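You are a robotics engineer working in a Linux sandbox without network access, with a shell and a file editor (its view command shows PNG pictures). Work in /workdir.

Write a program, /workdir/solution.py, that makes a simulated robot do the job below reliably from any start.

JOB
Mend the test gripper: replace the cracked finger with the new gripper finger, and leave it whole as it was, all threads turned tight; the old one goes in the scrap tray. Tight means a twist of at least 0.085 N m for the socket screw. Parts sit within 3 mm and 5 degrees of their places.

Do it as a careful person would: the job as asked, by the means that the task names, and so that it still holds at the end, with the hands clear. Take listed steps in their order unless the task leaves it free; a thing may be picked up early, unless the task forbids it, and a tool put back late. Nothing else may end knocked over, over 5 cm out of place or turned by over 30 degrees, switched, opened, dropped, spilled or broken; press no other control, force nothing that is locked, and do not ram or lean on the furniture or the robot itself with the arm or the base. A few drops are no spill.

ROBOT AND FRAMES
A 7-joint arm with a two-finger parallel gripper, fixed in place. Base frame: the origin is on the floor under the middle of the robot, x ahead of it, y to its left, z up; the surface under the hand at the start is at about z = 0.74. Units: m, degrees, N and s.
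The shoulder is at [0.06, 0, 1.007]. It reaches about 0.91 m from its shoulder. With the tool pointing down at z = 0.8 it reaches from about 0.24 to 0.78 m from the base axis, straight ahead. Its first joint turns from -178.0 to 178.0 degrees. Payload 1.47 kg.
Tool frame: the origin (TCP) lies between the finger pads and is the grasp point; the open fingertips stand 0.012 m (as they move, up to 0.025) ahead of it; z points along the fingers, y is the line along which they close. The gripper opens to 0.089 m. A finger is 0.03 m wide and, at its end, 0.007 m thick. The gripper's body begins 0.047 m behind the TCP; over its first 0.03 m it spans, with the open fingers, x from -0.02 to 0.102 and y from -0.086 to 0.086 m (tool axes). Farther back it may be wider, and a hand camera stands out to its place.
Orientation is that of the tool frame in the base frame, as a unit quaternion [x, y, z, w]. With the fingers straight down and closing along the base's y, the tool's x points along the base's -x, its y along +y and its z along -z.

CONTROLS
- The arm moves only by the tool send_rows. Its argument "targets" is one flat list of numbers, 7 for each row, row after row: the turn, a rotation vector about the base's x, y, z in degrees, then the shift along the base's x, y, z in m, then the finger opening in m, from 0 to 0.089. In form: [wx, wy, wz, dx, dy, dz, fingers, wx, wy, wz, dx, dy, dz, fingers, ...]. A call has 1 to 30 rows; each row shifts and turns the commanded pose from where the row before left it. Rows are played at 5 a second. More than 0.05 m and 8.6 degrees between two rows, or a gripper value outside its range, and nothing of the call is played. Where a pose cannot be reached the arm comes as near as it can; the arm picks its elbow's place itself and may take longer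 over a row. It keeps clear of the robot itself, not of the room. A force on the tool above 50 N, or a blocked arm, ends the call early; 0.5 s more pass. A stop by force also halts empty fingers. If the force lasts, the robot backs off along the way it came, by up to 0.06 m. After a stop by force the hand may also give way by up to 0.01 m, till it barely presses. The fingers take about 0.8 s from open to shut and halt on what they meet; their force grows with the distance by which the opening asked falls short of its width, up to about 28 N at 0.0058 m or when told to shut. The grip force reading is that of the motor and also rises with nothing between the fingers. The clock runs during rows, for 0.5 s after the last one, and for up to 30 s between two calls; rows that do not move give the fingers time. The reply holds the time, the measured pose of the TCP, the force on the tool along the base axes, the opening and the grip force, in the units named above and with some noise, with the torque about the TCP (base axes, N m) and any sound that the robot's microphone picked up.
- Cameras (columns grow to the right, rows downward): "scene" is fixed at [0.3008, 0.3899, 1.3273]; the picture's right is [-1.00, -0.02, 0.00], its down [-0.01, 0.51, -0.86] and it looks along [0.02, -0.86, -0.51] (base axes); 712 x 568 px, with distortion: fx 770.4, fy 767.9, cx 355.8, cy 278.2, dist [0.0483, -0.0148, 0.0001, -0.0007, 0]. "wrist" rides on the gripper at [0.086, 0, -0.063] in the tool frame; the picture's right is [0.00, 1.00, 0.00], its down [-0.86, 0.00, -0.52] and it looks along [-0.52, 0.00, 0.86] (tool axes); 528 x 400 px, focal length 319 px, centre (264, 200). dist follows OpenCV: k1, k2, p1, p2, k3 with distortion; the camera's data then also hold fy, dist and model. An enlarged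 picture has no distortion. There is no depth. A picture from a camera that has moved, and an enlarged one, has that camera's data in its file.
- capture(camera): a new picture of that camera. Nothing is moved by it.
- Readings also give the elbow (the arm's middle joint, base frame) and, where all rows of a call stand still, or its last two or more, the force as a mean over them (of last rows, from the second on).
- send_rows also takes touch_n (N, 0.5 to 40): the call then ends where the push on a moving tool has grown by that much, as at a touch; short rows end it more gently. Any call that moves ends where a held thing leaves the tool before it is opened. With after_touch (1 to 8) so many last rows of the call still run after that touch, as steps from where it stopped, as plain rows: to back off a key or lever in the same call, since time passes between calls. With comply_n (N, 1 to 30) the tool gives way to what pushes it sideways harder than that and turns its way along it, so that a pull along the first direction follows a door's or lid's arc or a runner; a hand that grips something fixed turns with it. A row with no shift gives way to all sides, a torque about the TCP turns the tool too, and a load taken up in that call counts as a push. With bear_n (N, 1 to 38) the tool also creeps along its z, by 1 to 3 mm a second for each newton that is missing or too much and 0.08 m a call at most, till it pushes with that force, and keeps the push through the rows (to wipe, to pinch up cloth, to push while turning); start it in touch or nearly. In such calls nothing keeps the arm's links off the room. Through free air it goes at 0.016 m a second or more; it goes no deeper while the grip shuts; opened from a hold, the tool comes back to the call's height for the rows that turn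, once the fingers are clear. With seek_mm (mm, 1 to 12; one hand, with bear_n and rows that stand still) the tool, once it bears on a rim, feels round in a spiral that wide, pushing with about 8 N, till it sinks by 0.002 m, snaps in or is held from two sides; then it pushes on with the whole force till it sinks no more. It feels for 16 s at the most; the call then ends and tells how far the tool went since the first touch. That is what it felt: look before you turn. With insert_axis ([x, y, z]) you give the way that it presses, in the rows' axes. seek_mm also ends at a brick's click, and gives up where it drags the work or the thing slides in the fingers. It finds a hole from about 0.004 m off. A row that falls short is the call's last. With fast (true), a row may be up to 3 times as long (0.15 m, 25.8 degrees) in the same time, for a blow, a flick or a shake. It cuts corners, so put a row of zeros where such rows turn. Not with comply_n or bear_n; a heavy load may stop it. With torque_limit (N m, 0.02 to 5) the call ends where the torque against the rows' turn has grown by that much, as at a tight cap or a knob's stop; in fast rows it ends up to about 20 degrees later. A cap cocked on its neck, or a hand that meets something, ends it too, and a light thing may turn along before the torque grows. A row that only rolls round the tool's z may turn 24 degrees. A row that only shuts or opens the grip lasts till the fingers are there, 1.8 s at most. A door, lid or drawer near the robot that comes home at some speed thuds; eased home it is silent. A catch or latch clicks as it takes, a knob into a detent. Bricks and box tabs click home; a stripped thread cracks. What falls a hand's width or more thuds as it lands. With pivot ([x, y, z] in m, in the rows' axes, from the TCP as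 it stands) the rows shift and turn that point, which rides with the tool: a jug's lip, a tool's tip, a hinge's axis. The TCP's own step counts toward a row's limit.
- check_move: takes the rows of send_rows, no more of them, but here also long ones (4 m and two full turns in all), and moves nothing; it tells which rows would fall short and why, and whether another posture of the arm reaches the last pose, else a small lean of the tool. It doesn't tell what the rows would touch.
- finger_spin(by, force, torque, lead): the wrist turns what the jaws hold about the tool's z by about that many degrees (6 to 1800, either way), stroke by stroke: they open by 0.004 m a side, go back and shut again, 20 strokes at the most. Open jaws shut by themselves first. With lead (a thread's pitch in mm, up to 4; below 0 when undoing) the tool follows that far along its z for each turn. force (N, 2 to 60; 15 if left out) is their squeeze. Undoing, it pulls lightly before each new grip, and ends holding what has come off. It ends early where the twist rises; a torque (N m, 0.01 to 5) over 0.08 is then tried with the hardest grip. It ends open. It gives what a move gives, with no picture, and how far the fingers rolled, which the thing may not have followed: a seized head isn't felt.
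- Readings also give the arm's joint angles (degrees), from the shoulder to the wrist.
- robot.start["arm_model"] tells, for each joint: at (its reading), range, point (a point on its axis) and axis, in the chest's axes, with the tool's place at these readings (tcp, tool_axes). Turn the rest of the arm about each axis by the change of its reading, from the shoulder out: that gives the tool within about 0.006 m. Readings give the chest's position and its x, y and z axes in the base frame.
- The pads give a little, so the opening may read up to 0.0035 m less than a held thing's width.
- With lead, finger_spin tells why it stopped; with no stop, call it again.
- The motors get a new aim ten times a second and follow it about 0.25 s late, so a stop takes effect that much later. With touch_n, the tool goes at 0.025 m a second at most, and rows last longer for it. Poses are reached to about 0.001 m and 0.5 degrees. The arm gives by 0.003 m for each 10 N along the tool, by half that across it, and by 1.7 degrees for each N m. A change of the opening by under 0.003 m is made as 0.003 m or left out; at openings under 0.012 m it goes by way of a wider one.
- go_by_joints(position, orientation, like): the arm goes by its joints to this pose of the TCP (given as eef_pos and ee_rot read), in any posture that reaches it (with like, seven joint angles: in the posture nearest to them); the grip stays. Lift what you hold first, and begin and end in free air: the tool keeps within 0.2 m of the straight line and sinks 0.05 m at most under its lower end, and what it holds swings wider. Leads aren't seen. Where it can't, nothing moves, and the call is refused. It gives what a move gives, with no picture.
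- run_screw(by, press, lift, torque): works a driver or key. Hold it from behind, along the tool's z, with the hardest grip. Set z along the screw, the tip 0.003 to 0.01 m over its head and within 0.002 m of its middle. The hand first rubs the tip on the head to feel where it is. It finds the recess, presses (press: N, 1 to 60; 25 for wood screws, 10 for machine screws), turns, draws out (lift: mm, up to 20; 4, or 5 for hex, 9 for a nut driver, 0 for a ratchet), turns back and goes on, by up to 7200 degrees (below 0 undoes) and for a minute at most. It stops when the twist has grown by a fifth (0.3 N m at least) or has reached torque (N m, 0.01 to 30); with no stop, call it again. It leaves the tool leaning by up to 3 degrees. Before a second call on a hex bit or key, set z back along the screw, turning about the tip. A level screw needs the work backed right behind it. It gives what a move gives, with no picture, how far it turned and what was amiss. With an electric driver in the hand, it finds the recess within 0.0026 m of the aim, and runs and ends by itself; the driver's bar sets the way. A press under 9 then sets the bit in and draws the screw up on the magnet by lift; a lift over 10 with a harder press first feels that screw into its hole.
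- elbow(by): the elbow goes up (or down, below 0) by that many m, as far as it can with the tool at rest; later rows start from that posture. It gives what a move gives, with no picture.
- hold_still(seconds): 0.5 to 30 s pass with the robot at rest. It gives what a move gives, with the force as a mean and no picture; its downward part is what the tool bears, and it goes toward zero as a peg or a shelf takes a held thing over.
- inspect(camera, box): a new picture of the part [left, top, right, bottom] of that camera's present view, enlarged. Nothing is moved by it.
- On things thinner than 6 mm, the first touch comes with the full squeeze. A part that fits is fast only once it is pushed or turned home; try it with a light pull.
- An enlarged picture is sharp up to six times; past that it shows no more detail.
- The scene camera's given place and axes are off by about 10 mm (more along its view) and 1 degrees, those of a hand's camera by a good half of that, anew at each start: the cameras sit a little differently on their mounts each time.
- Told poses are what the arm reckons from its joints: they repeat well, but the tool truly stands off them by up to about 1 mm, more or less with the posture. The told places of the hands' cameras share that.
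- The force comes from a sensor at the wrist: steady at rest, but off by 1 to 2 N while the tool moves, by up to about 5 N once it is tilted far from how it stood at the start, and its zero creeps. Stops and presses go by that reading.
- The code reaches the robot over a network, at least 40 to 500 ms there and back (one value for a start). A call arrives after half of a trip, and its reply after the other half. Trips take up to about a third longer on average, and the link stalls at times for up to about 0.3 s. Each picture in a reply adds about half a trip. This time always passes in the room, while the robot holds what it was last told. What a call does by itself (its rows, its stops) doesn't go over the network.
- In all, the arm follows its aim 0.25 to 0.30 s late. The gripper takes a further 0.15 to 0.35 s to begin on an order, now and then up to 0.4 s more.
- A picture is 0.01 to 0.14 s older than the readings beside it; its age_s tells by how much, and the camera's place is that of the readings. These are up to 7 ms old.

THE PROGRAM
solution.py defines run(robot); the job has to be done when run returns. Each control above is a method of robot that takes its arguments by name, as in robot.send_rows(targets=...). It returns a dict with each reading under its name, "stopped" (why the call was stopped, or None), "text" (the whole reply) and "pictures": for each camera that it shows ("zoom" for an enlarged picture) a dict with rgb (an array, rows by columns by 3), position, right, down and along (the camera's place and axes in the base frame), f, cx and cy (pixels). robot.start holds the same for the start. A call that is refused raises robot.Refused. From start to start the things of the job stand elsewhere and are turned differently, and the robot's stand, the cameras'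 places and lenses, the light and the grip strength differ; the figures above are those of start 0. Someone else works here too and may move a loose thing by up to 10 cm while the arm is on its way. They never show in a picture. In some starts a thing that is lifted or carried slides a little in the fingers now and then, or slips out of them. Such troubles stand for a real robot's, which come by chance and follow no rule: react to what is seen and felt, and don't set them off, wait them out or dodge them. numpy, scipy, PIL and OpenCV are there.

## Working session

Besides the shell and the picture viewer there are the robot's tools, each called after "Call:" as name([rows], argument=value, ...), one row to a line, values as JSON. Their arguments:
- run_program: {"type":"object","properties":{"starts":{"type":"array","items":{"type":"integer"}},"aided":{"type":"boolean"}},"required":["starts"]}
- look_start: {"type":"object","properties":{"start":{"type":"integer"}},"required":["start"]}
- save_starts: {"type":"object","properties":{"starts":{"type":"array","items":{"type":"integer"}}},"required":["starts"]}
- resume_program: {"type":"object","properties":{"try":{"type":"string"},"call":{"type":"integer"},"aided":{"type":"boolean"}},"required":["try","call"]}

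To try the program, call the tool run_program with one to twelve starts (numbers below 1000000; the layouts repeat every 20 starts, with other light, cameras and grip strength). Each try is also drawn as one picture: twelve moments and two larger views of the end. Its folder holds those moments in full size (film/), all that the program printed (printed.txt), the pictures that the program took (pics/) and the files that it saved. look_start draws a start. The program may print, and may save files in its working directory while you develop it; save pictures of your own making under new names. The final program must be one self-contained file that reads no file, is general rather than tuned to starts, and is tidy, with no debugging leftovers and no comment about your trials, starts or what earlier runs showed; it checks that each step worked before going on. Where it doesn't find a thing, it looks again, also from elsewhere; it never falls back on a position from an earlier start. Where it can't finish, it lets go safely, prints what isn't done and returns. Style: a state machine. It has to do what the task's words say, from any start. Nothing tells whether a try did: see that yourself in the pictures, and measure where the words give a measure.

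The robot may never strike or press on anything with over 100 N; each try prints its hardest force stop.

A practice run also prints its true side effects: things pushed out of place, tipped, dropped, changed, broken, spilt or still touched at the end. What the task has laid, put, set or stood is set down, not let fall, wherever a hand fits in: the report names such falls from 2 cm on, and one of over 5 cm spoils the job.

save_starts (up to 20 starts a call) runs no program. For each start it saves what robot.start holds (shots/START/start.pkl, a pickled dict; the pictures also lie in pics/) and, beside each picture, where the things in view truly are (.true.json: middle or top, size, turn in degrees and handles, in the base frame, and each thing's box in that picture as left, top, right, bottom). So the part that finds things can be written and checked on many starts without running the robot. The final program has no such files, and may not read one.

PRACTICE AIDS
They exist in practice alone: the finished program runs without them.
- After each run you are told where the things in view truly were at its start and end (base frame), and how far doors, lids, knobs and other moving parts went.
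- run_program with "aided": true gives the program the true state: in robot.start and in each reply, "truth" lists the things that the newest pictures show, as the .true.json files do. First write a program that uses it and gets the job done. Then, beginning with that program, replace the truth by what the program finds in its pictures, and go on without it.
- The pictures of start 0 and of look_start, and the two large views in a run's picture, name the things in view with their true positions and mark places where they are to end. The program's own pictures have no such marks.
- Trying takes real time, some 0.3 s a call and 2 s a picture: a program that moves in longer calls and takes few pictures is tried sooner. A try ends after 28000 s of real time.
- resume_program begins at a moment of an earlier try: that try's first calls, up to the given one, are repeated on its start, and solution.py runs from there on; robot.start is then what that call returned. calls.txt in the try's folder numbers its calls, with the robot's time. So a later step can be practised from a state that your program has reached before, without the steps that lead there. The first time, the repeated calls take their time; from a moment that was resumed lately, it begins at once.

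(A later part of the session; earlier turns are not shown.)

View /workdir/dev/m.png

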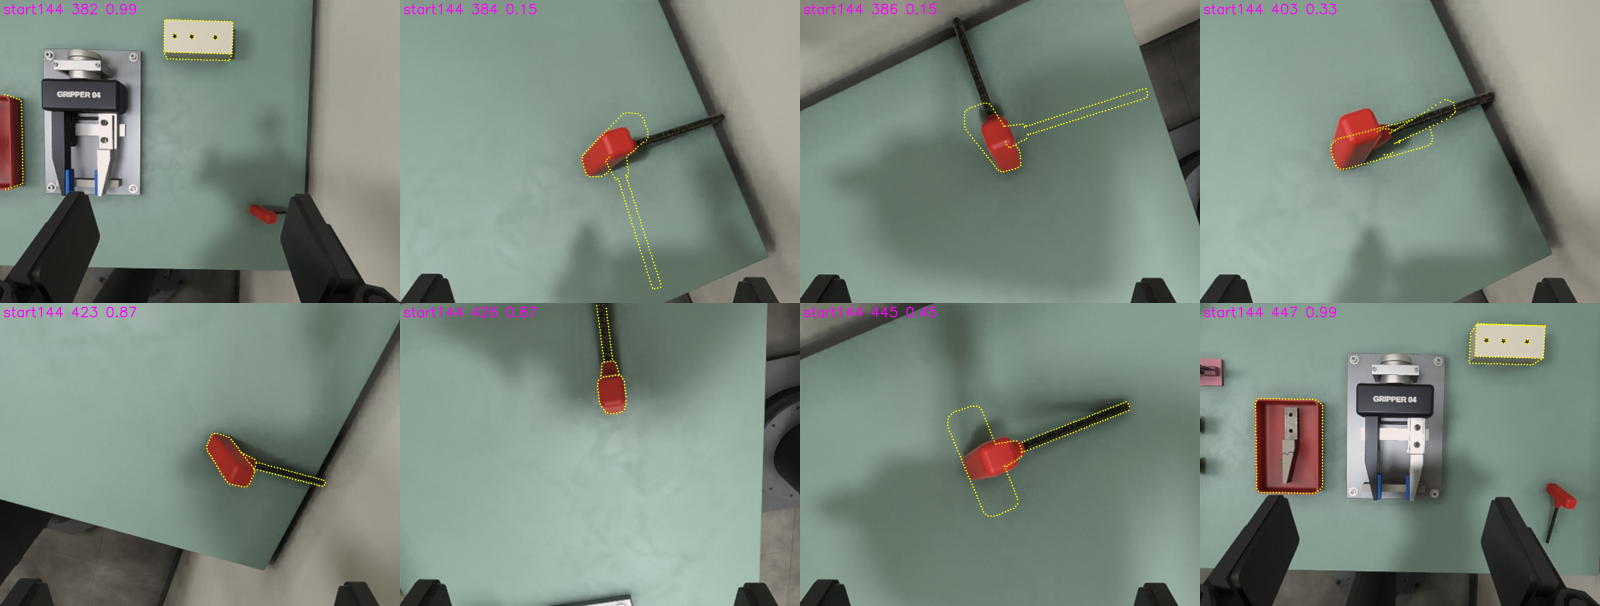

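```bash
cd /workdir; export OMP_NUM_THREADS=1
awk '/FIT_NEW/{f=1} f' runs/041_start156/notes.txt | grep -v "CHECK_THING\|FETCH_STRAY\|search\|confirm\|see_standing\|_place\|TAKE_KEY\|STOW_KEY\|locate the hex\|take the hex" | uniq | cut -c1-125 | head -52
```

```text
[394 t857] FIT_NEW
[397 t861]    fit_held [40.1, -0.8, 33.4] was [40.5, -0.0, 31.8] lean [1.1, 0.0] q0.93 
[411 t894]    locate the new finger mid [-37.6, 2.6, 37.4] up [-0.01, 0.01, 1.0] y0.2 q0.92
[415 t902]    locate the front screw mid [-12.3, -0.7, 37.9] up [0.1, -0.1, 0.99] y-5.3 q0.82
[419 t912]    locate the rear screw mid [12.8, 0.3, 37.7] up [-0.01, 0.0, 1.0] y0.3 q0.89
[423 t922]    measure_screws [[-0.2, 0.0, 4.5], [-0.3, -0.1, 4.1]]  yaw 0.11
[433 t939] TIGHTEN
[436 t944]    fit_held [0.3, -0.6, 92.8] was [0.0, 0.0, 92.6] lean [-0.1, -0.0] q0.97 
[438 t950]    gauge_key [0.5, -0.7, 92.6]
[440 t952]    aim [-13.2, 0.2, 48.5] q0.86
[443 t958]    swing -75 stiff False tip [-0.2, 0.7, -0.6] F[-0.1, -0.8, 1.6]
[452 t973]    swing -75 stiff False tip [2.0, 0.3, -0.0] F[-0.1, -0.8, 1.7]
[459 t985]    swing -75 stiff False tip [-1.5, 0.0, 0.6] F[0.0, -0.7, 1.5]
[465 t997]    swing -75 stiff False tip [0.7, -1.1, 0.3] F[-0.2, -0.8, 1.6]
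[471 t1008]    swing -75 stiff False tip [-0.1, 1.5, 0.8] F[-0.2, -0.9, 1.6]
[477 t1020]    swing -75 stiff False tip [-1.2, -1.0, 0.3] F[0.0, -0.8, 1.6]
[482 t1030]    swing -75 stiff False tip [0.5, 1.3, 0.6] F[0.2, -0.8, 1.7]
[484 t1035] !! Trouble the key did not go into the front screw q0.86 s0.75
[484 t1035] TIGHTEN
[487 t1037]    fit_held [0.3, -0.3, 92.7] was [0.5, -0.7, 92.6] lean [-0.0, -0.0] q0.95 
[489 t1043]    gauge_key [0.5, -0.3, 92.4]
[491 t1044]    aim [-13.3, 0.1, 48.5] q0.84
[494 t1051]    swing -75 stiff False tip [-1.0, -0.3, 0.8] F[0.0, -0.8, 1.8]
[499 t1061]    swing -75 stiff False tip [0.7, 0.6, 0.8] F[0.1, -0.7, 1.8]
[504 t1071]    swing -75 stiff False tip [-1.0, -0.3, 0.7] F[0.0, -0.9, 1.6]
[509 t1082]    swing -75 stiff False tip [0.9, -0.2, 0.2] F[0.0, -0.6, 1.8]
[514 t1092]    swing -75 stiff False tip [-0.6, 1.0, 1.5] F[-0.1, -0.6, 1.8]
[515 t1093] !! Trouble the key did not go into the front screw q0.84 s0.75
[519 t1096]    fit_held [-0.2, -0.3, 92.3] was [0.5, -0.3, 92.4] lean [0.3, -0.1] q0.93 
[523 t1105]    probe -9.7
[536 t1132]    measure_screws [[0.0, -0.0, 3.6], [-0.1, 0.2, 4.0]]  yaw 0.11
[546 t1149] TIGHTEN
[549 t1154]    fit_held [1.2, -1.1, 92.5] was [0.0, -0.0, 92.4] lean [-1.0, 0.0] q0.85 
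[551 t1160]    gauge_key [1.2, -1.1, 92.5]
[553 t1162]    aim [-13.1, -0.0, 47.6] q0.86
[556 t1169]    swing -75 stiff False tip [1.2, 0.5, 1.3] F[0.0, -0.9, 1.8]
[557 t1170] !! Trouble the key did not go into the front screw q0.86 s0.75
[557 t1170] TIGHTEN
[560 t1173]    fit_held [1.1, -0.6, 92.6] was [1.2, -1.1, 92.5] lean [-0.9, 0.0] q0.86 
[562 t1179]    gauge_key [1.3, -0.6, 92.4]
[564 t1181]    aim [-13.1, -0.1, 47.6] q0.88
[571 t1192]    swing -75 stiff False tip [0.6, -0.8, 1.0] F[-0.6, -0.7, 3.2]
[576 t1202]    swing -75 stiff False tip [1.3, -0.4, 0.8] F[-0.1, -0.4, 1.9]
[581 t1213]    swing -75 stiff False tip [-0.3, -0.0, 1.3] F[-0.2, -0.5, 1.6]
[582 t1214] !! Trouble the key did not go into the front screw q0.88 s0.75
[586 t1217]    fit_held [1.0, -0.2, 92.6] was [1.3, -0.6, 92.4] lean [-0.7, -0.0] q0.88 
[589 t1224]    probe -9.6
[601 t1250]    measure_screws [[-0.1, 0.2, 3.9], [-0.1, 0.2, 3.9]]  yaw 0.11
[612 t1268] TIGHTEN
[615 t1274]    fit_held [1.1, -1.2, 98.4] was [0.8, -0.0, 98.2] lean [-0.2, -0.0] q0.92 
[617 t1280]    gauge_key [0.4, -1.2, 99.6]
[619 t1282]    aim [-13.3, 0.0, 47.9] q0.79
```

```bash
cd /workdir; ls; wc -l src/*.py
```

```text
__pycache__
dev
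pics
runs
shots
solution.py
src
start0
    67 src/a_head.py
   128 src/b_base.py
    52 src/c_cal.py
   168 src/d_fit.py
   122 src/e_shapes.py
    70 src/f_find.py
   201 src/g_arm.py
   490 src/h_place.py
    87 src/h_zgrips.py
   164 src/i_key.py
   563 src/j_job.py
  2112 total
```

```bash
cd /workdir; cat src/a_head.py src/b_base.py src/d_fit.py src/e_shapes.py
```

```text
"""Mends the test gripper: its cracked finger is swapped for the new one.

Both screws are undone with the hex key and moved over into the new finger, the cracked finger goes into the scrap
tray, the new one is laid in its channel, and the screws are turned tight. Lengths are in m, angles in degrees.
"""
from collections import Counter, namedtuple
from functools import cache, partial
from itertools import cycle, islice, product

import cv2
import numpy as np
from scipy.optimize import least_squares
from scipy.spatial import ConvexHull
from scipy.spatial.transform import Rotation

BENCH = 0.74            # height of the bench top
BENCH_EDGE = -0.21      # how far the bench surely reaches in front of the test gripper's screws
WALL = -0.32            # how far it is surely free to their right, where a wall stands
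ELBOW_LIMIT = -0.15     # how far to that side the elbow may go
ELBOW_DRIFT = 0.008     # how far the elbow may wander in one row
LEAFLET_FRONT, LEAFLET_STRIPS = 0.16, 10    # how far it is free behind them; the leaflet's foot is sought in strips
CHANNEL = 0.028         # floor of the finger's channel, over the bench
TANG = 0.010            # thickness of a finger where the screws go through it
HOLES = (-0.013, 0.013)  # where they do, along the finger
FINGER_WIDTH = 0.020
SCREW_LENGTH, HEAD, HEAD_WIDTH, SHANK_WIDTH = 0.021, 0.006, 0.010, 0.006
SOCKET = 0.0037         # how deep the key goes into a screw
PITCH = 0.001
THREAD = 1800           # a screw's turn from seated to free
KEY_LENGTH = 0.093      # from the tip to the middle of the handle
HANDLE_LENGTH, HANDLE_WIDTH, HANDLE_HEIGHT, SHAFT_WIDTH = 0.056, 0.016, 0.018, 0.005
KEY_REST = 0.006        # the tip's height when the key stands in its block
BLOCK_TOP, KEY_HOLE = 0.032, 0.026
TIGHT = 0.2             # N m, well above the twist that is asked for
OPEN, SHUT = 0.089, 0.0
FINGERTIP = 0.025       # ahead of the TCP, with the hand nearly shut
PAD = 0.015             # half the width of a pad
PLAY, SNUG = 0.015, 0.007   # how much wider than a thing the hand opens for it: as a rule, and at the least
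ROOM = 0.004            # the hand keeps this far from the sides of things
HOVER = 0.011           # a held thing stays this far over things until it is lowered by feel
BACK_OFF = 0.003
WRIST_LIMIT, WRIST_RADIUS = 170, 0.06
WRIST_BACK, STRETCH = 0.269, 0.722   # the wrist lies this far behind the TCP, and this far from the shoulder at most
SEAT = BENCH + CHANNEL + TANG + HEAD    # top of a seated screw
FREE = THREAD / 360 * PITCH             # how much higher a free one stands


class Trouble(Exception):
    """A step did not go as planned."""


class Dropped(Trouble):
    """The thing in the hand is gone."""


class Bumped(Trouble):
    """The arm has run into something."""


def first(candidates, test):
    return next((candidate for candidate in candidates if test(candidate)), None)


def sure(choice):
    if choice is None:
        raise Trouble("the hand cannot get there")
    return choice

# ---------------------------------------------------------------- geometry

UP = np.array([0.0, 0.0, 1.0])


def unit(v):
    return np.asarray(v, float) / np.linalg.norm(v)


def turn(axis, degrees):
    """Rotation matrix about an axis."""
    return Rotation.from_rotvec(unit(axis) * degrees, degrees=True).as_matrix()


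def turn_between(start, end):
    """Rotation vector, in degrees, from one orientation to another."""
    return Rotation.from_matrix(end @ start.T).as_rotvec(degrees=True)


def heading(v):
    return float(np.degrees(np.arctan2(v[1], v[0])))


def wrap(degrees, period=360.0):
    return (degrees + period / 2) % period - period / 2


def tool_down(yaw, pitch=0.0):
    """Fingers down, tool x heading along yaw; a pitch above 0 swings the fingers towards that heading."""
    return turn(UP, yaw) @ np.diag([1.0, -1.0, -1.0]) @ turn([0, 1, 0], pitch)


class Pose:
    """A place p and an orientation R; called with points of its own frame, it gives them in the outer one."""

    def __init__(self, p, R):
        self.p, self.R = np.array(p, float), np.array(R, float)

    @classmethod
    def flat(cls, p, yaw):
        return cls(p, turn(UP, yaw))

    def __call__(self, *points):
        return np.asarray(points if len(points) == 3 else points[0], float) @ self.R.T + self.p

    def __mul__(self, inner):
        return Pose(self(inner.p), self.R @ inner.R)

    def inverse(self):
        return Pose(-self.p @ self.R, self.R.T)

    def local(self, points):
        return (np.asarray(points, float) - self.p) @ self.R

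    def shifted(self, by):
        return Pose(self.p + by, self.R)

    def nudged(self, six):
        """Turned (radians) and shifted in its own axes."""
        return self * Pose(six[3:6], Rotation.from_rotvec(six[:3]).as_matrix())

    @property
    def yaw(self):
        return heading(self.R[:, 0])


def holding(point, ahead, yaw, pitch=0.0):
    """The tool's pose that brings a point of the tool frame to a point of the room."""
    R = tool_down(yaw, pitch)
    return Pose(point - R @ ahead, R)


class View:
    """A picture with its camera."""

    def __init__(self, picture, mount_error=np.zeros(6)):
        self.rgb = np.ascontiguousarray(picture["rgb"]).astype(np.float32)
        self.f = float(picture["f"])
        self.centre = np.array([picture["cx"], picture["cy"]], float)
        axes = np.column_stack([picture["right"], picture["down"], picture["along"]])
        self.told = Pose(picture["position"], Rotation.from_matrix(axes).as_matrix())
        self.pose = self.told.nudged(mount_error)
        self.screens = []       # solids that hide what is behind them
        self.earlier = None     # an earlier view from the same place

    def project(self, points):
        q = self.pose.local(points)
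        return q[..., :2] / np.maximum(q[..., 2:], 1e-3) * self.f + self.centre

    def ray(self, pixels):
        q = (np.asarray(pixels, float) - self.centre) / self.f
        return np.concatenate([q, np.ones(q.shape[:-1] + (1,))], -1) @ self.pose.R.T

    def on_level(self, pixels, z):
        ray = self.ray(pixels)
        return self.pose.p + ray * (z - self.pose.p[2]) / ray[..., 2:]

    def shows(self, points):
        """Which points lie in the picture, and not behind a screen."""
        pixels = self.project(points)
        inside = np.all((pixels > 3) & (pixels < np.array(self.rgb.shape[1::-1]) - 4), axis=-1)
        for part in self.screens:
            inside &= ~part.hides(points, self.pose.p)
        return inside

    def sample(self, points, image=None):
        return sample(self.rgb if image is None else image, self.project(points))


def sample(image, pixels):
    """Values of an image at a two-dimensional array of pixels."""
    pixels = pixels.astype(np.float32)
    return cv2.remap(image, pixels[..., 0], pixels[..., 1], cv2.INTER_LINEAR, borderMode=cv2.BORDER_CONSTANT)


def level_grid(frame, half, step):
    """Points on a frame's xy plane, laid out as a picture: columns along its x, rows along its y."""
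    x, y = (np.arange(-round(h / step), round(h / step) + 1) * step for h in half)
    return frame(np.stack(np.broadcast_arrays(x[None, :], y[:, None], 0.0), -1))


def grey(rgb):
    return rgb @ np.float32([0.3, 0.5, 0.2])


def blur(image, sigma):
    return cv2.GaussianBlur(image, (0, 0), sigma)

# ---------------------------------------------------------------- fitting shapes to pictures

def box(x, y, z):
    return np.stack(np.meshgrid(x, y, z, indexing="ij"), -1).reshape(-1, 3).astype(float)


def prism(radius, z, sides=24, at=(0.0, 0.0), start=0.0):
    angles = np.radians(start + np.arange(sides) * 360.0 / sides)
    return np.array([[at[0] + radius * np.cos(a), at[1] + radius * np.sin(a), c] for c in z for a in angles])


def rounded_box(half, radius, z):
    angles = np.radians([0, 45, 90])
    corner = np.array([[np.cos(a) * np.cos(b), np.sin(a) * np.cos(b), np.sin(b)] for a in angles for b in angles])
    corner = np.array(half) - radius + radius * corner
    return np.concatenate([corner * signs for signs in box((-1, 1), (-1, 1), (-1, 1))]) + [0, 0, z]


def cue(rgb, look):
    """A measure that is high on things of that look; steel mirrors what is near, so any change counts for it."""
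    r, g, b = np.moveaxis(np.log(rgb + 12), -1, 0)
    if look == "steel":
        return np.stack([2 * (r - g), b - g, (r + g + b) / 6], -1)
    return {"red": r - g, "blue": b - r, "dark": -(r + g + b) / 3}[look]


class Part:
    """A convex piece of a thing. Its outline is looked for if it has a look; unless flat, it hides what is behind."""

    def __init__(self, look, corners):
        self.look, self.corners = look, np.array(corners, float)
        self.walls = None
        if np.linalg.matrix_rank(self.corners - self.corners[0], 1e-6) == 3:
            self.walls = np.unique(ConvexHull(self.corners).equations.round(6), axis=0)

    def hides(self, points, eye):
        start = points @ self.walls[:, :3].T + self.walls[:, 3] + 0.0002
        rate = (eye - points) @ self.walls[:, :3].T
        crossing = -start / np.where(np.abs(rate) < 1e-9, 1e-9, rate)
        return np.where(rate <= -1e-9, crossing, 0).max(1) < np.where(rate > -1e-9, crossing, 1).min(1)


def outline(view, pose, parts, spacing=4.0):
    """Points along a shape's outline in a view: for each part its look, its points and their outward normals."""
    eye, found = pose.local(view.pose.p), []
    for part in parts:
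        if part.look is None:
            continue
        pixels = view.project(pose(part.corners)).astype(np.float32)
        order = cv2.convexHull(pixels, returnPoints=False).ravel()
        corners, sides = part.corners[order], np.roll(pixels[order], -1, 0) - pixels[order]
        lengths = np.linalg.norm(sides, axis=1) + 1e-6
        ends = np.cumsum(lengths)
        along = np.arange(spacing / 2, ends[-1], max(spacing, ends[-1] / 250))
        i = np.searchsorted(ends, along)
        share = (1 - (ends[i] - along) / lengths[i])[:, None]
        points = corners[i] * (1 - share) + np.roll(corners, -1, 0)[i] * share
        normals = np.column_stack([sides[i, 1], -sides[i, 0]]) / lengths[i, None]
        keep = np.ones(len(points), bool)
        for other in parts:
            if other is not part and other.walls is not None and len(points):
                keep &= ~other.hides(points, eye)
        if keep.any():
            found.append((part.look, points[keep], normals[keep]))
    return found


def find_edges(view, look, pixels, normals, reach):
    """Looks for an edge along each normal; gives how far out it lies (pixels) and how strong it is."""
    offsets = np.arange(-round(2 * reach) - 6, round(2 * reach) + 7) / 2
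    tangents = normals[:, ::-1] * [1, -1]
    profile = sum(sample(view.rgb, (pixels + t * tangents)[:, None] + offsets[:, None] * normals[:, None])
                  for t in (-2, -1, 0, 1, 2)) / 5
    measure = cue(profile, look)
    drop = (measure[:, :-6] + measure[:, 1:-5] - measure[:, 5:-1] - measure[:, 6:]) / 2
    drop = np.linalg.norm(drop, axis=-1) if drop.ndim == 3 else drop
    offsets = offsets[3:-3]
    summit = (drop >= np.roll(drop, 1, 1)) & (drop >= np.roll(drop, -1, 1)) & (np.abs(offsets) <= reach)
    best = (drop * summit * np.exp(-0.5 * (offsets / reach) ** 2)).argmax(1)
    rows = np.arange(len(best))
    steep = np.linalg.norm(profile[:, 5:-1] - profile[:, 1:-5], axis=-1) * (np.abs(offsets - offsets[best, None]) < 2)
    steep = np.clip(steep - 0.6 * steep.max(1, keepdims=True), 0, None) + 1e-9
    return steep @ offsets / steep.sum(1), (drop * summit)[rows, best]


def fit_shape(views, parts, place, count, reach, prior=None, in_view=0.0):
    """Moves a shape onto the edges that the views show.

    place(x) gives its pose for `count` numbers that start at 0, and prior(x) may add misfits in m. The edges are
    looked for within `reach` (m) at first. Gives the pose and the share of the visible outline that lies on
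    edges; if less of the outline than `in_view` is visible, that counts against it.
    """
    x = np.zeros(count)
    spans = [reach, reach]
    while spans[-1] > 0.0008:
        spans.append(spans[-1] * 0.6)
    for span in spans:
        pose, seen, whole = place(x), [], 0
        for view in views:
            for look, points, normals in outline(view, pose, parts):
                whole, visible = whole + len(points), view.shows(pose(points))
                if not visible.any():
                    continue
                points, normals = points[visible], normals[visible]
                pixel = np.median(view.pose.local(pose(points))[:, 2]) / view.f
                at = view.project(pose(points))
                out, strength = find_edges(view, look, at, normals, max(2.0, span / pixel))
                weight = np.clip(strength / 0.08 - 0.3, 0, 1)
                seen.append((view, points, normals, (at * normals).sum(1) + out, weight, pixel))
        if not seen:
            return pose, 0.0

        def misfit(x):
            pose = place(x)
            return np.concatenate([((view.project(pose(points)) * normals).sum(1) - edge) * pixel
                                   for view, points, normals, edge, _, pixel in seen])

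        def slopes(function):
            return np.column_stack([(function(x + d) - function(x)) / 1e-5 for d in np.eye(count) * 1e-5])

        weight = np.concatenate([s[4] for s in seen])
        off, slope = misfit(x), slopes(misfit)
        extra, extra_slope = (prior(x), slopes(prior)) if prior else (np.zeros(0), np.zeros((0, count)))
        change = np.zeros(count)
        for _ in range(6):
            w = weight / (1 + ((off + slope @ change) / (span / 4)) ** 2)
            normal = slope.T @ (slope * w[:, None]) + extra_slope.T @ extra_slope + 1e-5 * np.eye(count)
            change = -np.linalg.solve(normal, slope.T @ (w * off) + extra_slope.T @ extra)
        x = x + change
    size = np.linalg.norm(np.ptp(np.concatenate([part.corners for part in parts]), axis=0))
    limit = np.concatenate([np.full(len(s[1]), max(0.0004, 0.006 * size, 1.2 * s[5])) for s in seen])
    return place(x), np.sum((np.abs(misfit(x)) < limit) & (weight > 0.3)) / max(len(limit), 60, in_view * whole)


def fit_best(views, parts, places, count, reach, prior=None):
    """fit_shape from several starts; gives the fit with most of its outline on edges."""
    return max((fit_shape(views, parts, place, count, reach, prior) for place in places), key=lambda fit: fit[1])


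def fit_freely(views, parts, starts, rounds, possible):
    """Fits a shape in all six directions from some poses, and then again and again from round about the best fits.

    Only fits with a `possible` pose count.
    """
    corners = np.concatenate([part.corners for part in parts])
    middle = Pose((corners.min(0) + corners.max(0)) / 2, np.eye(3))
    size, random = np.linalg.norm(np.ptp(corners, axis=0)), np.random.default_rng(0)
    stiffness = np.array([0.02, 0.02, 0.02, 0, 0, 0])

    def fit(start):
        pose, share = fit_shape(views, parts, lambda x: (start * middle).nudged(x) * middle.inverse(), 6,
                                0.002 + 0.03 * size, lambda x: stiffness * x, 0.55)
        return (pose, share) if possible(pose) else (start, 0.0)

    fits = sorted(map(fit, starts), key=lambda fit: -fit[1])
    for _ in range(rounds):
        if fits[0][1] > 0.85:
            break
        hops = random.normal(0, [0.15] * 3 + [0.06 * size] * 3, (40, 6))
        starts = [(pose * middle).nudged(hop) * middle.inverse() for (pose, _), hop in zip(cycle(fits[:5]), hops)]
        fits = sorted(fits + [fit(start) for start in starts], key=lambda fit: -fit[1])
    return fits[0]


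def run_end(evidence):
    """Index at which a run of positive evidence ends."""
    return int(np.cumsum(np.clip(evidence, -0.2, 0.2)).argmax())

# ---------------------------------------------------------------- the things' shapes

def key_shape():
    """The T-handled key: origin at its tip, z up the shaft, x along the handle."""
    shaft = np.r_[prism(0.0028, (0.0006, KEY_LENGTH), 6, start=30), prism(0.0023, [0], 6, start=30)]
    neck = np.r_[prism(0.007, [KEY_LENGTH - 0.008], 12), prism(0.0045, [KEY_LENGTH - 0.021], 12)]
    handle = rounded_box((HANDLE_LENGTH / 2, HANDLE_WIDTH / 2, HANDLE_HEIGHT / 2), 0.004, KEY_LENGTH)
    return [Part("red", handle), Part("dark", shaft), Part(None, neck)]


def screw_shape(x=0.0, z=0.0):
    """A screw, head and shank: its tip stands at (x, 0, z)."""
    top = z + SCREW_LENGTH
    shank = np.r_[prism(SHANK_WIDTH / 2, (z + 0.0006, top - HEAD), at=(x, 0)), prism(0.0024, [z], at=(x, 0))]
    head = np.r_[prism(HEAD_WIDTH / 2, (top - HEAD + 0.0005, top - 0.0006), at=(x, 0)),
                 prism(HEAD_WIDTH / 2 - 0.0005, (top - HEAD, top), at=(x, 0))]
    return [Part("dark", head), Part("steel", shank)]


def finger_shape(pad_look, screws=(), hang=0.0):
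    """A gripper finger: origin on its foot between the holes, x towards the tang's end, the pad on the +y side."""
    plan = [(-0.027, -0.0098), (-0.040, -0.0098), (-0.0993, 0.0045), (-0.0993, 0.0098), (-0.027, 0.0098)]
    parts = [Part(None, box((-0.027, 0.025), (-0.01, 0.01), (0, TANG))),
             Part(None, [(x, y, z) for x, y in plan for z in (0, 0.02)]),
             Part("steel", box((-0.027, 0.0248), (-0.0098, 0.0098), [TANG])),
             Part("steel", box([0.025], (-0.0098, 0.0098), (0.0003, TANG))),
             Part("steel", [(x, y, 0.02) for x, y in plan]),
             Part(pad_look, box((-0.098, -0.060), (0.0098, 0.0148), (0.001, 0.019)))]
    for x in HOLES:
        parts += screw_shape(x, -hang) if x in screws else [Part("steel", prism(0.0034, [TANG], at=(x, 0)))]
    return parts


def block_shape():
    """The key's block: origin on the bench under its middle, x towards the key's hole."""
    holes = [Part("dark", prism(0.0035, [BLOCK_TOP], at=(x, 0))) for x in (KEY_HOLE, -0.010, -0.036)]
    return holes + [Part(look, box((-0.052, 0.052), (-0.024, 0.024), z))
                    for look, z in (("red", (0, BLOCK_TOP)), ("steel", [BLOCK_TOP]))]


def tray_shape():
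    corners = [prism(radius, [z], 12, at=(x, y)) for radius, z in ((0.005, 0), (0.007, 0.027))
               for x in (-0.067, 0.067) for y in (-0.042, 0.042)]
    return [Part("red", np.concatenate(corners))]


def tray_bulk():
    """The tray's floor and its four walls."""
    walls = [box(side * np.array([0.070, 0.074]), (-0.049, 0.049), (0, 0.027)) for side in (1, -1)]
    walls += [box((-0.074, 0.074), side * np.array([0.045, 0.049]), (0, 0.027)) for side in (1, -1)]
    return [Part(None, corners) for corners in walls + [box((-0.074, 0.074), (-0.049, 0.049), (0, 0.003))]]


def gripper_shape():
    """The test gripper without the finger: origin on the bench between the screws, x towards its black body."""
    solids = [box((-0.106, 0.134), (-0.046, 0.114), (0, 0.005)),
              box((0.030, 0.075), (-0.021, 0.089), (0, 0.052)),
              box((0.075, 0.125), (-0.002, 0.070), (0, 0.067)),
              box((-0.100, 0.030), (0.056, 0.080), (0.028, 0.048)),
              box((-0.025, 0.030), (-0.013, 0.013), (0, 0.028)),
              box((-0.003, 0.030), (-0.022, 0.092), (0, 0.014)),
              box((-0.091, -0.079), (-0.014, 0.082), (0, 0.028))]
    solids += [prism(0.005, (0, 0.014), 8, at) for at in product((-0.096, 0.124), (-0.036, 0.104))]
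    return [Part("steel", box((-0.106, 0.134), (-0.046, 0.114), [0.006]))] + [Part(None, corners) for corners in solids]


def leaflet_shape(fronts):
    """The room left to the leaflet, in the test gripper's frame: strips that each lean back from a front on."""
    return [Part(None, box((front + 0.03 * i, 0.45), (y - 0.03, y + 0.03), (0, 0.06 + 0.065 * i)))
            for y, front in zip(np.linspace(-0.27, 0.27, LEAFLET_STRIPS), fronts) for i in range(4)]


def hand_shape(gap):
    """The robot's hand in the tool frame, as boxes: three for each finger, then the body and the camera."""
    tip, boxes = np.interp(gap, [0.035, 0.05, 0.07, OPEN], [FINGERTIP, 0.0235, 0.019, 0.012]), []
    for side in (-1, 1):
        boxes += [box((-0.0155, 0.0155), side * (gap / 2 + np.array([0, 0.007])), (tip - 0.045, tip)),
                  box((-0.013, 0.013), side * (gap / 2 + np.array([0.005, 0.016])), (tip - 0.06, tip - 0.012)),
                  box((-0.016, 0.016), side * np.array([gap / 2, max(0.06, gap / 2 + 0.042)]), (-0.07, tip - 0.05))]
    return boxes + [box((-0.026, 0.026), (-0.052, 0.052), (-0.14, -0.047)),
                    box((0.03, 0.104), (-0.02, 0.02), (-0.1, -0.047)),
                    box((-0.06, 0.04), (-0.045, 0.045), (-0.14, -0.085))]


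def ringed(colour, half, gap, z):
    """Marks for a rectangle of one colour with none of it round about."""
    (x, y), near, far = half, gap, gap + 0.01
    sides = [((-x - far, -x - near), (-y, y)), ((x + near, x + far), (-y, y)),
             ((-x, x), (-y - far, -y - near)), ((-x, x), (y + near, y + far))]
    return [(colour, 3, (-x, x), (-y, y), z)] + [(colour, -0.5, xs, ys, z) for xs, ys in sides]


GRIPPER_MARKS = [("bench", -2, (-0.104, 0.132), (-0.044, 0.112), 0.006),
                 ("bench", 0.7, (-0.135, -0.112), (-0.044, 0.112), 0.0),
                 ("bench", 0.7, (-0.104, 0.132), (0.120, 0.145), 0.0),
                 ("bench", 0.7, (-0.104, 0.132), (-0.075, -0.052), 0.0),
                 ("dark", 1.5, (0.032, 0.073), (-0.019, 0.087), 0.052),
                 ("dark", 1, (-0.060, 0.030), (0.061, 0.077), 0.048),
                 ("dark", -0.5, (0.089, 0.103), (0.0, 0.068), 0.066),
                 ("blue", 0.5, (-0.097, -0.062), (0.054, 0.060), 0.048),
                 ("red", 1, (-0.090, 0.048), (0.160, 0.248), 0.015)]
FINGER_MARKS = [("blue", 2, (-0.097, -0.061), (0.010, 0.015), 0.018),
                ("bench", -1, (-0.026, 0.024), (-0.008, 0.008), 0.010),
                ("bench", -1, (-0.065, -0.028), (-0.004, 0.008), 0.020),
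                ("bench", 0.5, (-0.100, 0.025), (-0.026, -0.014), 0.010),
                ("bench", 0.5, (-0.055, 0.025), (0.014, 0.026), 0.010),
                ("bench", 0.3, (0.029, 0.040), (-0.010, 0.010), 0.010)]
BLOCK_MARKS = ringed("cream", (0.050, 0.022), 0.008, BLOCK_TOP)
STOWED_KEY_MARKS = [("red", 1.5, (KEY_HOLE - 0.006, KEY_HOLE + 0.006), (-0.024, 0.024), KEY_REST + KEY_LENGTH)]
TRAY_MARKS = ringed("red", (0.072, 0.047), 0.008, 0.028)

# How a fallen thing is searched for: the colour and half size of the patch that it makes, the point of it that is
# in the middle of that patch, the headings, tilts and rolls that it may have there, and how wide a view it needs.
# And how it is laid anew: pairs of its roll when let go and at rest, and the free margin that it needs.
Fall = namedtuple("Fall", "colour half middle yaws tilts rolls span layings margin")
KEY_FALL = Fall("red", (0.024, 0.007), (0, 0, KEY_LENGTH), [0], (0, -20, 20, -45, 45), range(0, 360, 12), 0.24,
                [(side * roll, side * 90) for roll in (90, 115, 140, 65, 50) for side in (1, -1)], 0.01)
SCREW_FALL = Fall("changed", (0.0035, 0.0035), (0, 0, 0.017), range(0, 360, 20), [0], (0, 50, 82, 180), 0.06,
                  [(side * roll, side * 82) for roll in (82, 105, 130, 60) for side in (1, -1)], 0.022)
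FINGER_FALL = Fall("changed", (0.055, 0.008), (-0.035, 0, 0.009), (0, 180), (0, -14, 14), (0, 90, 180, 270), 0.2,
                   [(0, 0), (43, 0), (-43, 0), (90, 90), (-90, -90), (133, 90), (-133, -90), (180, 180)], 0.01)
```

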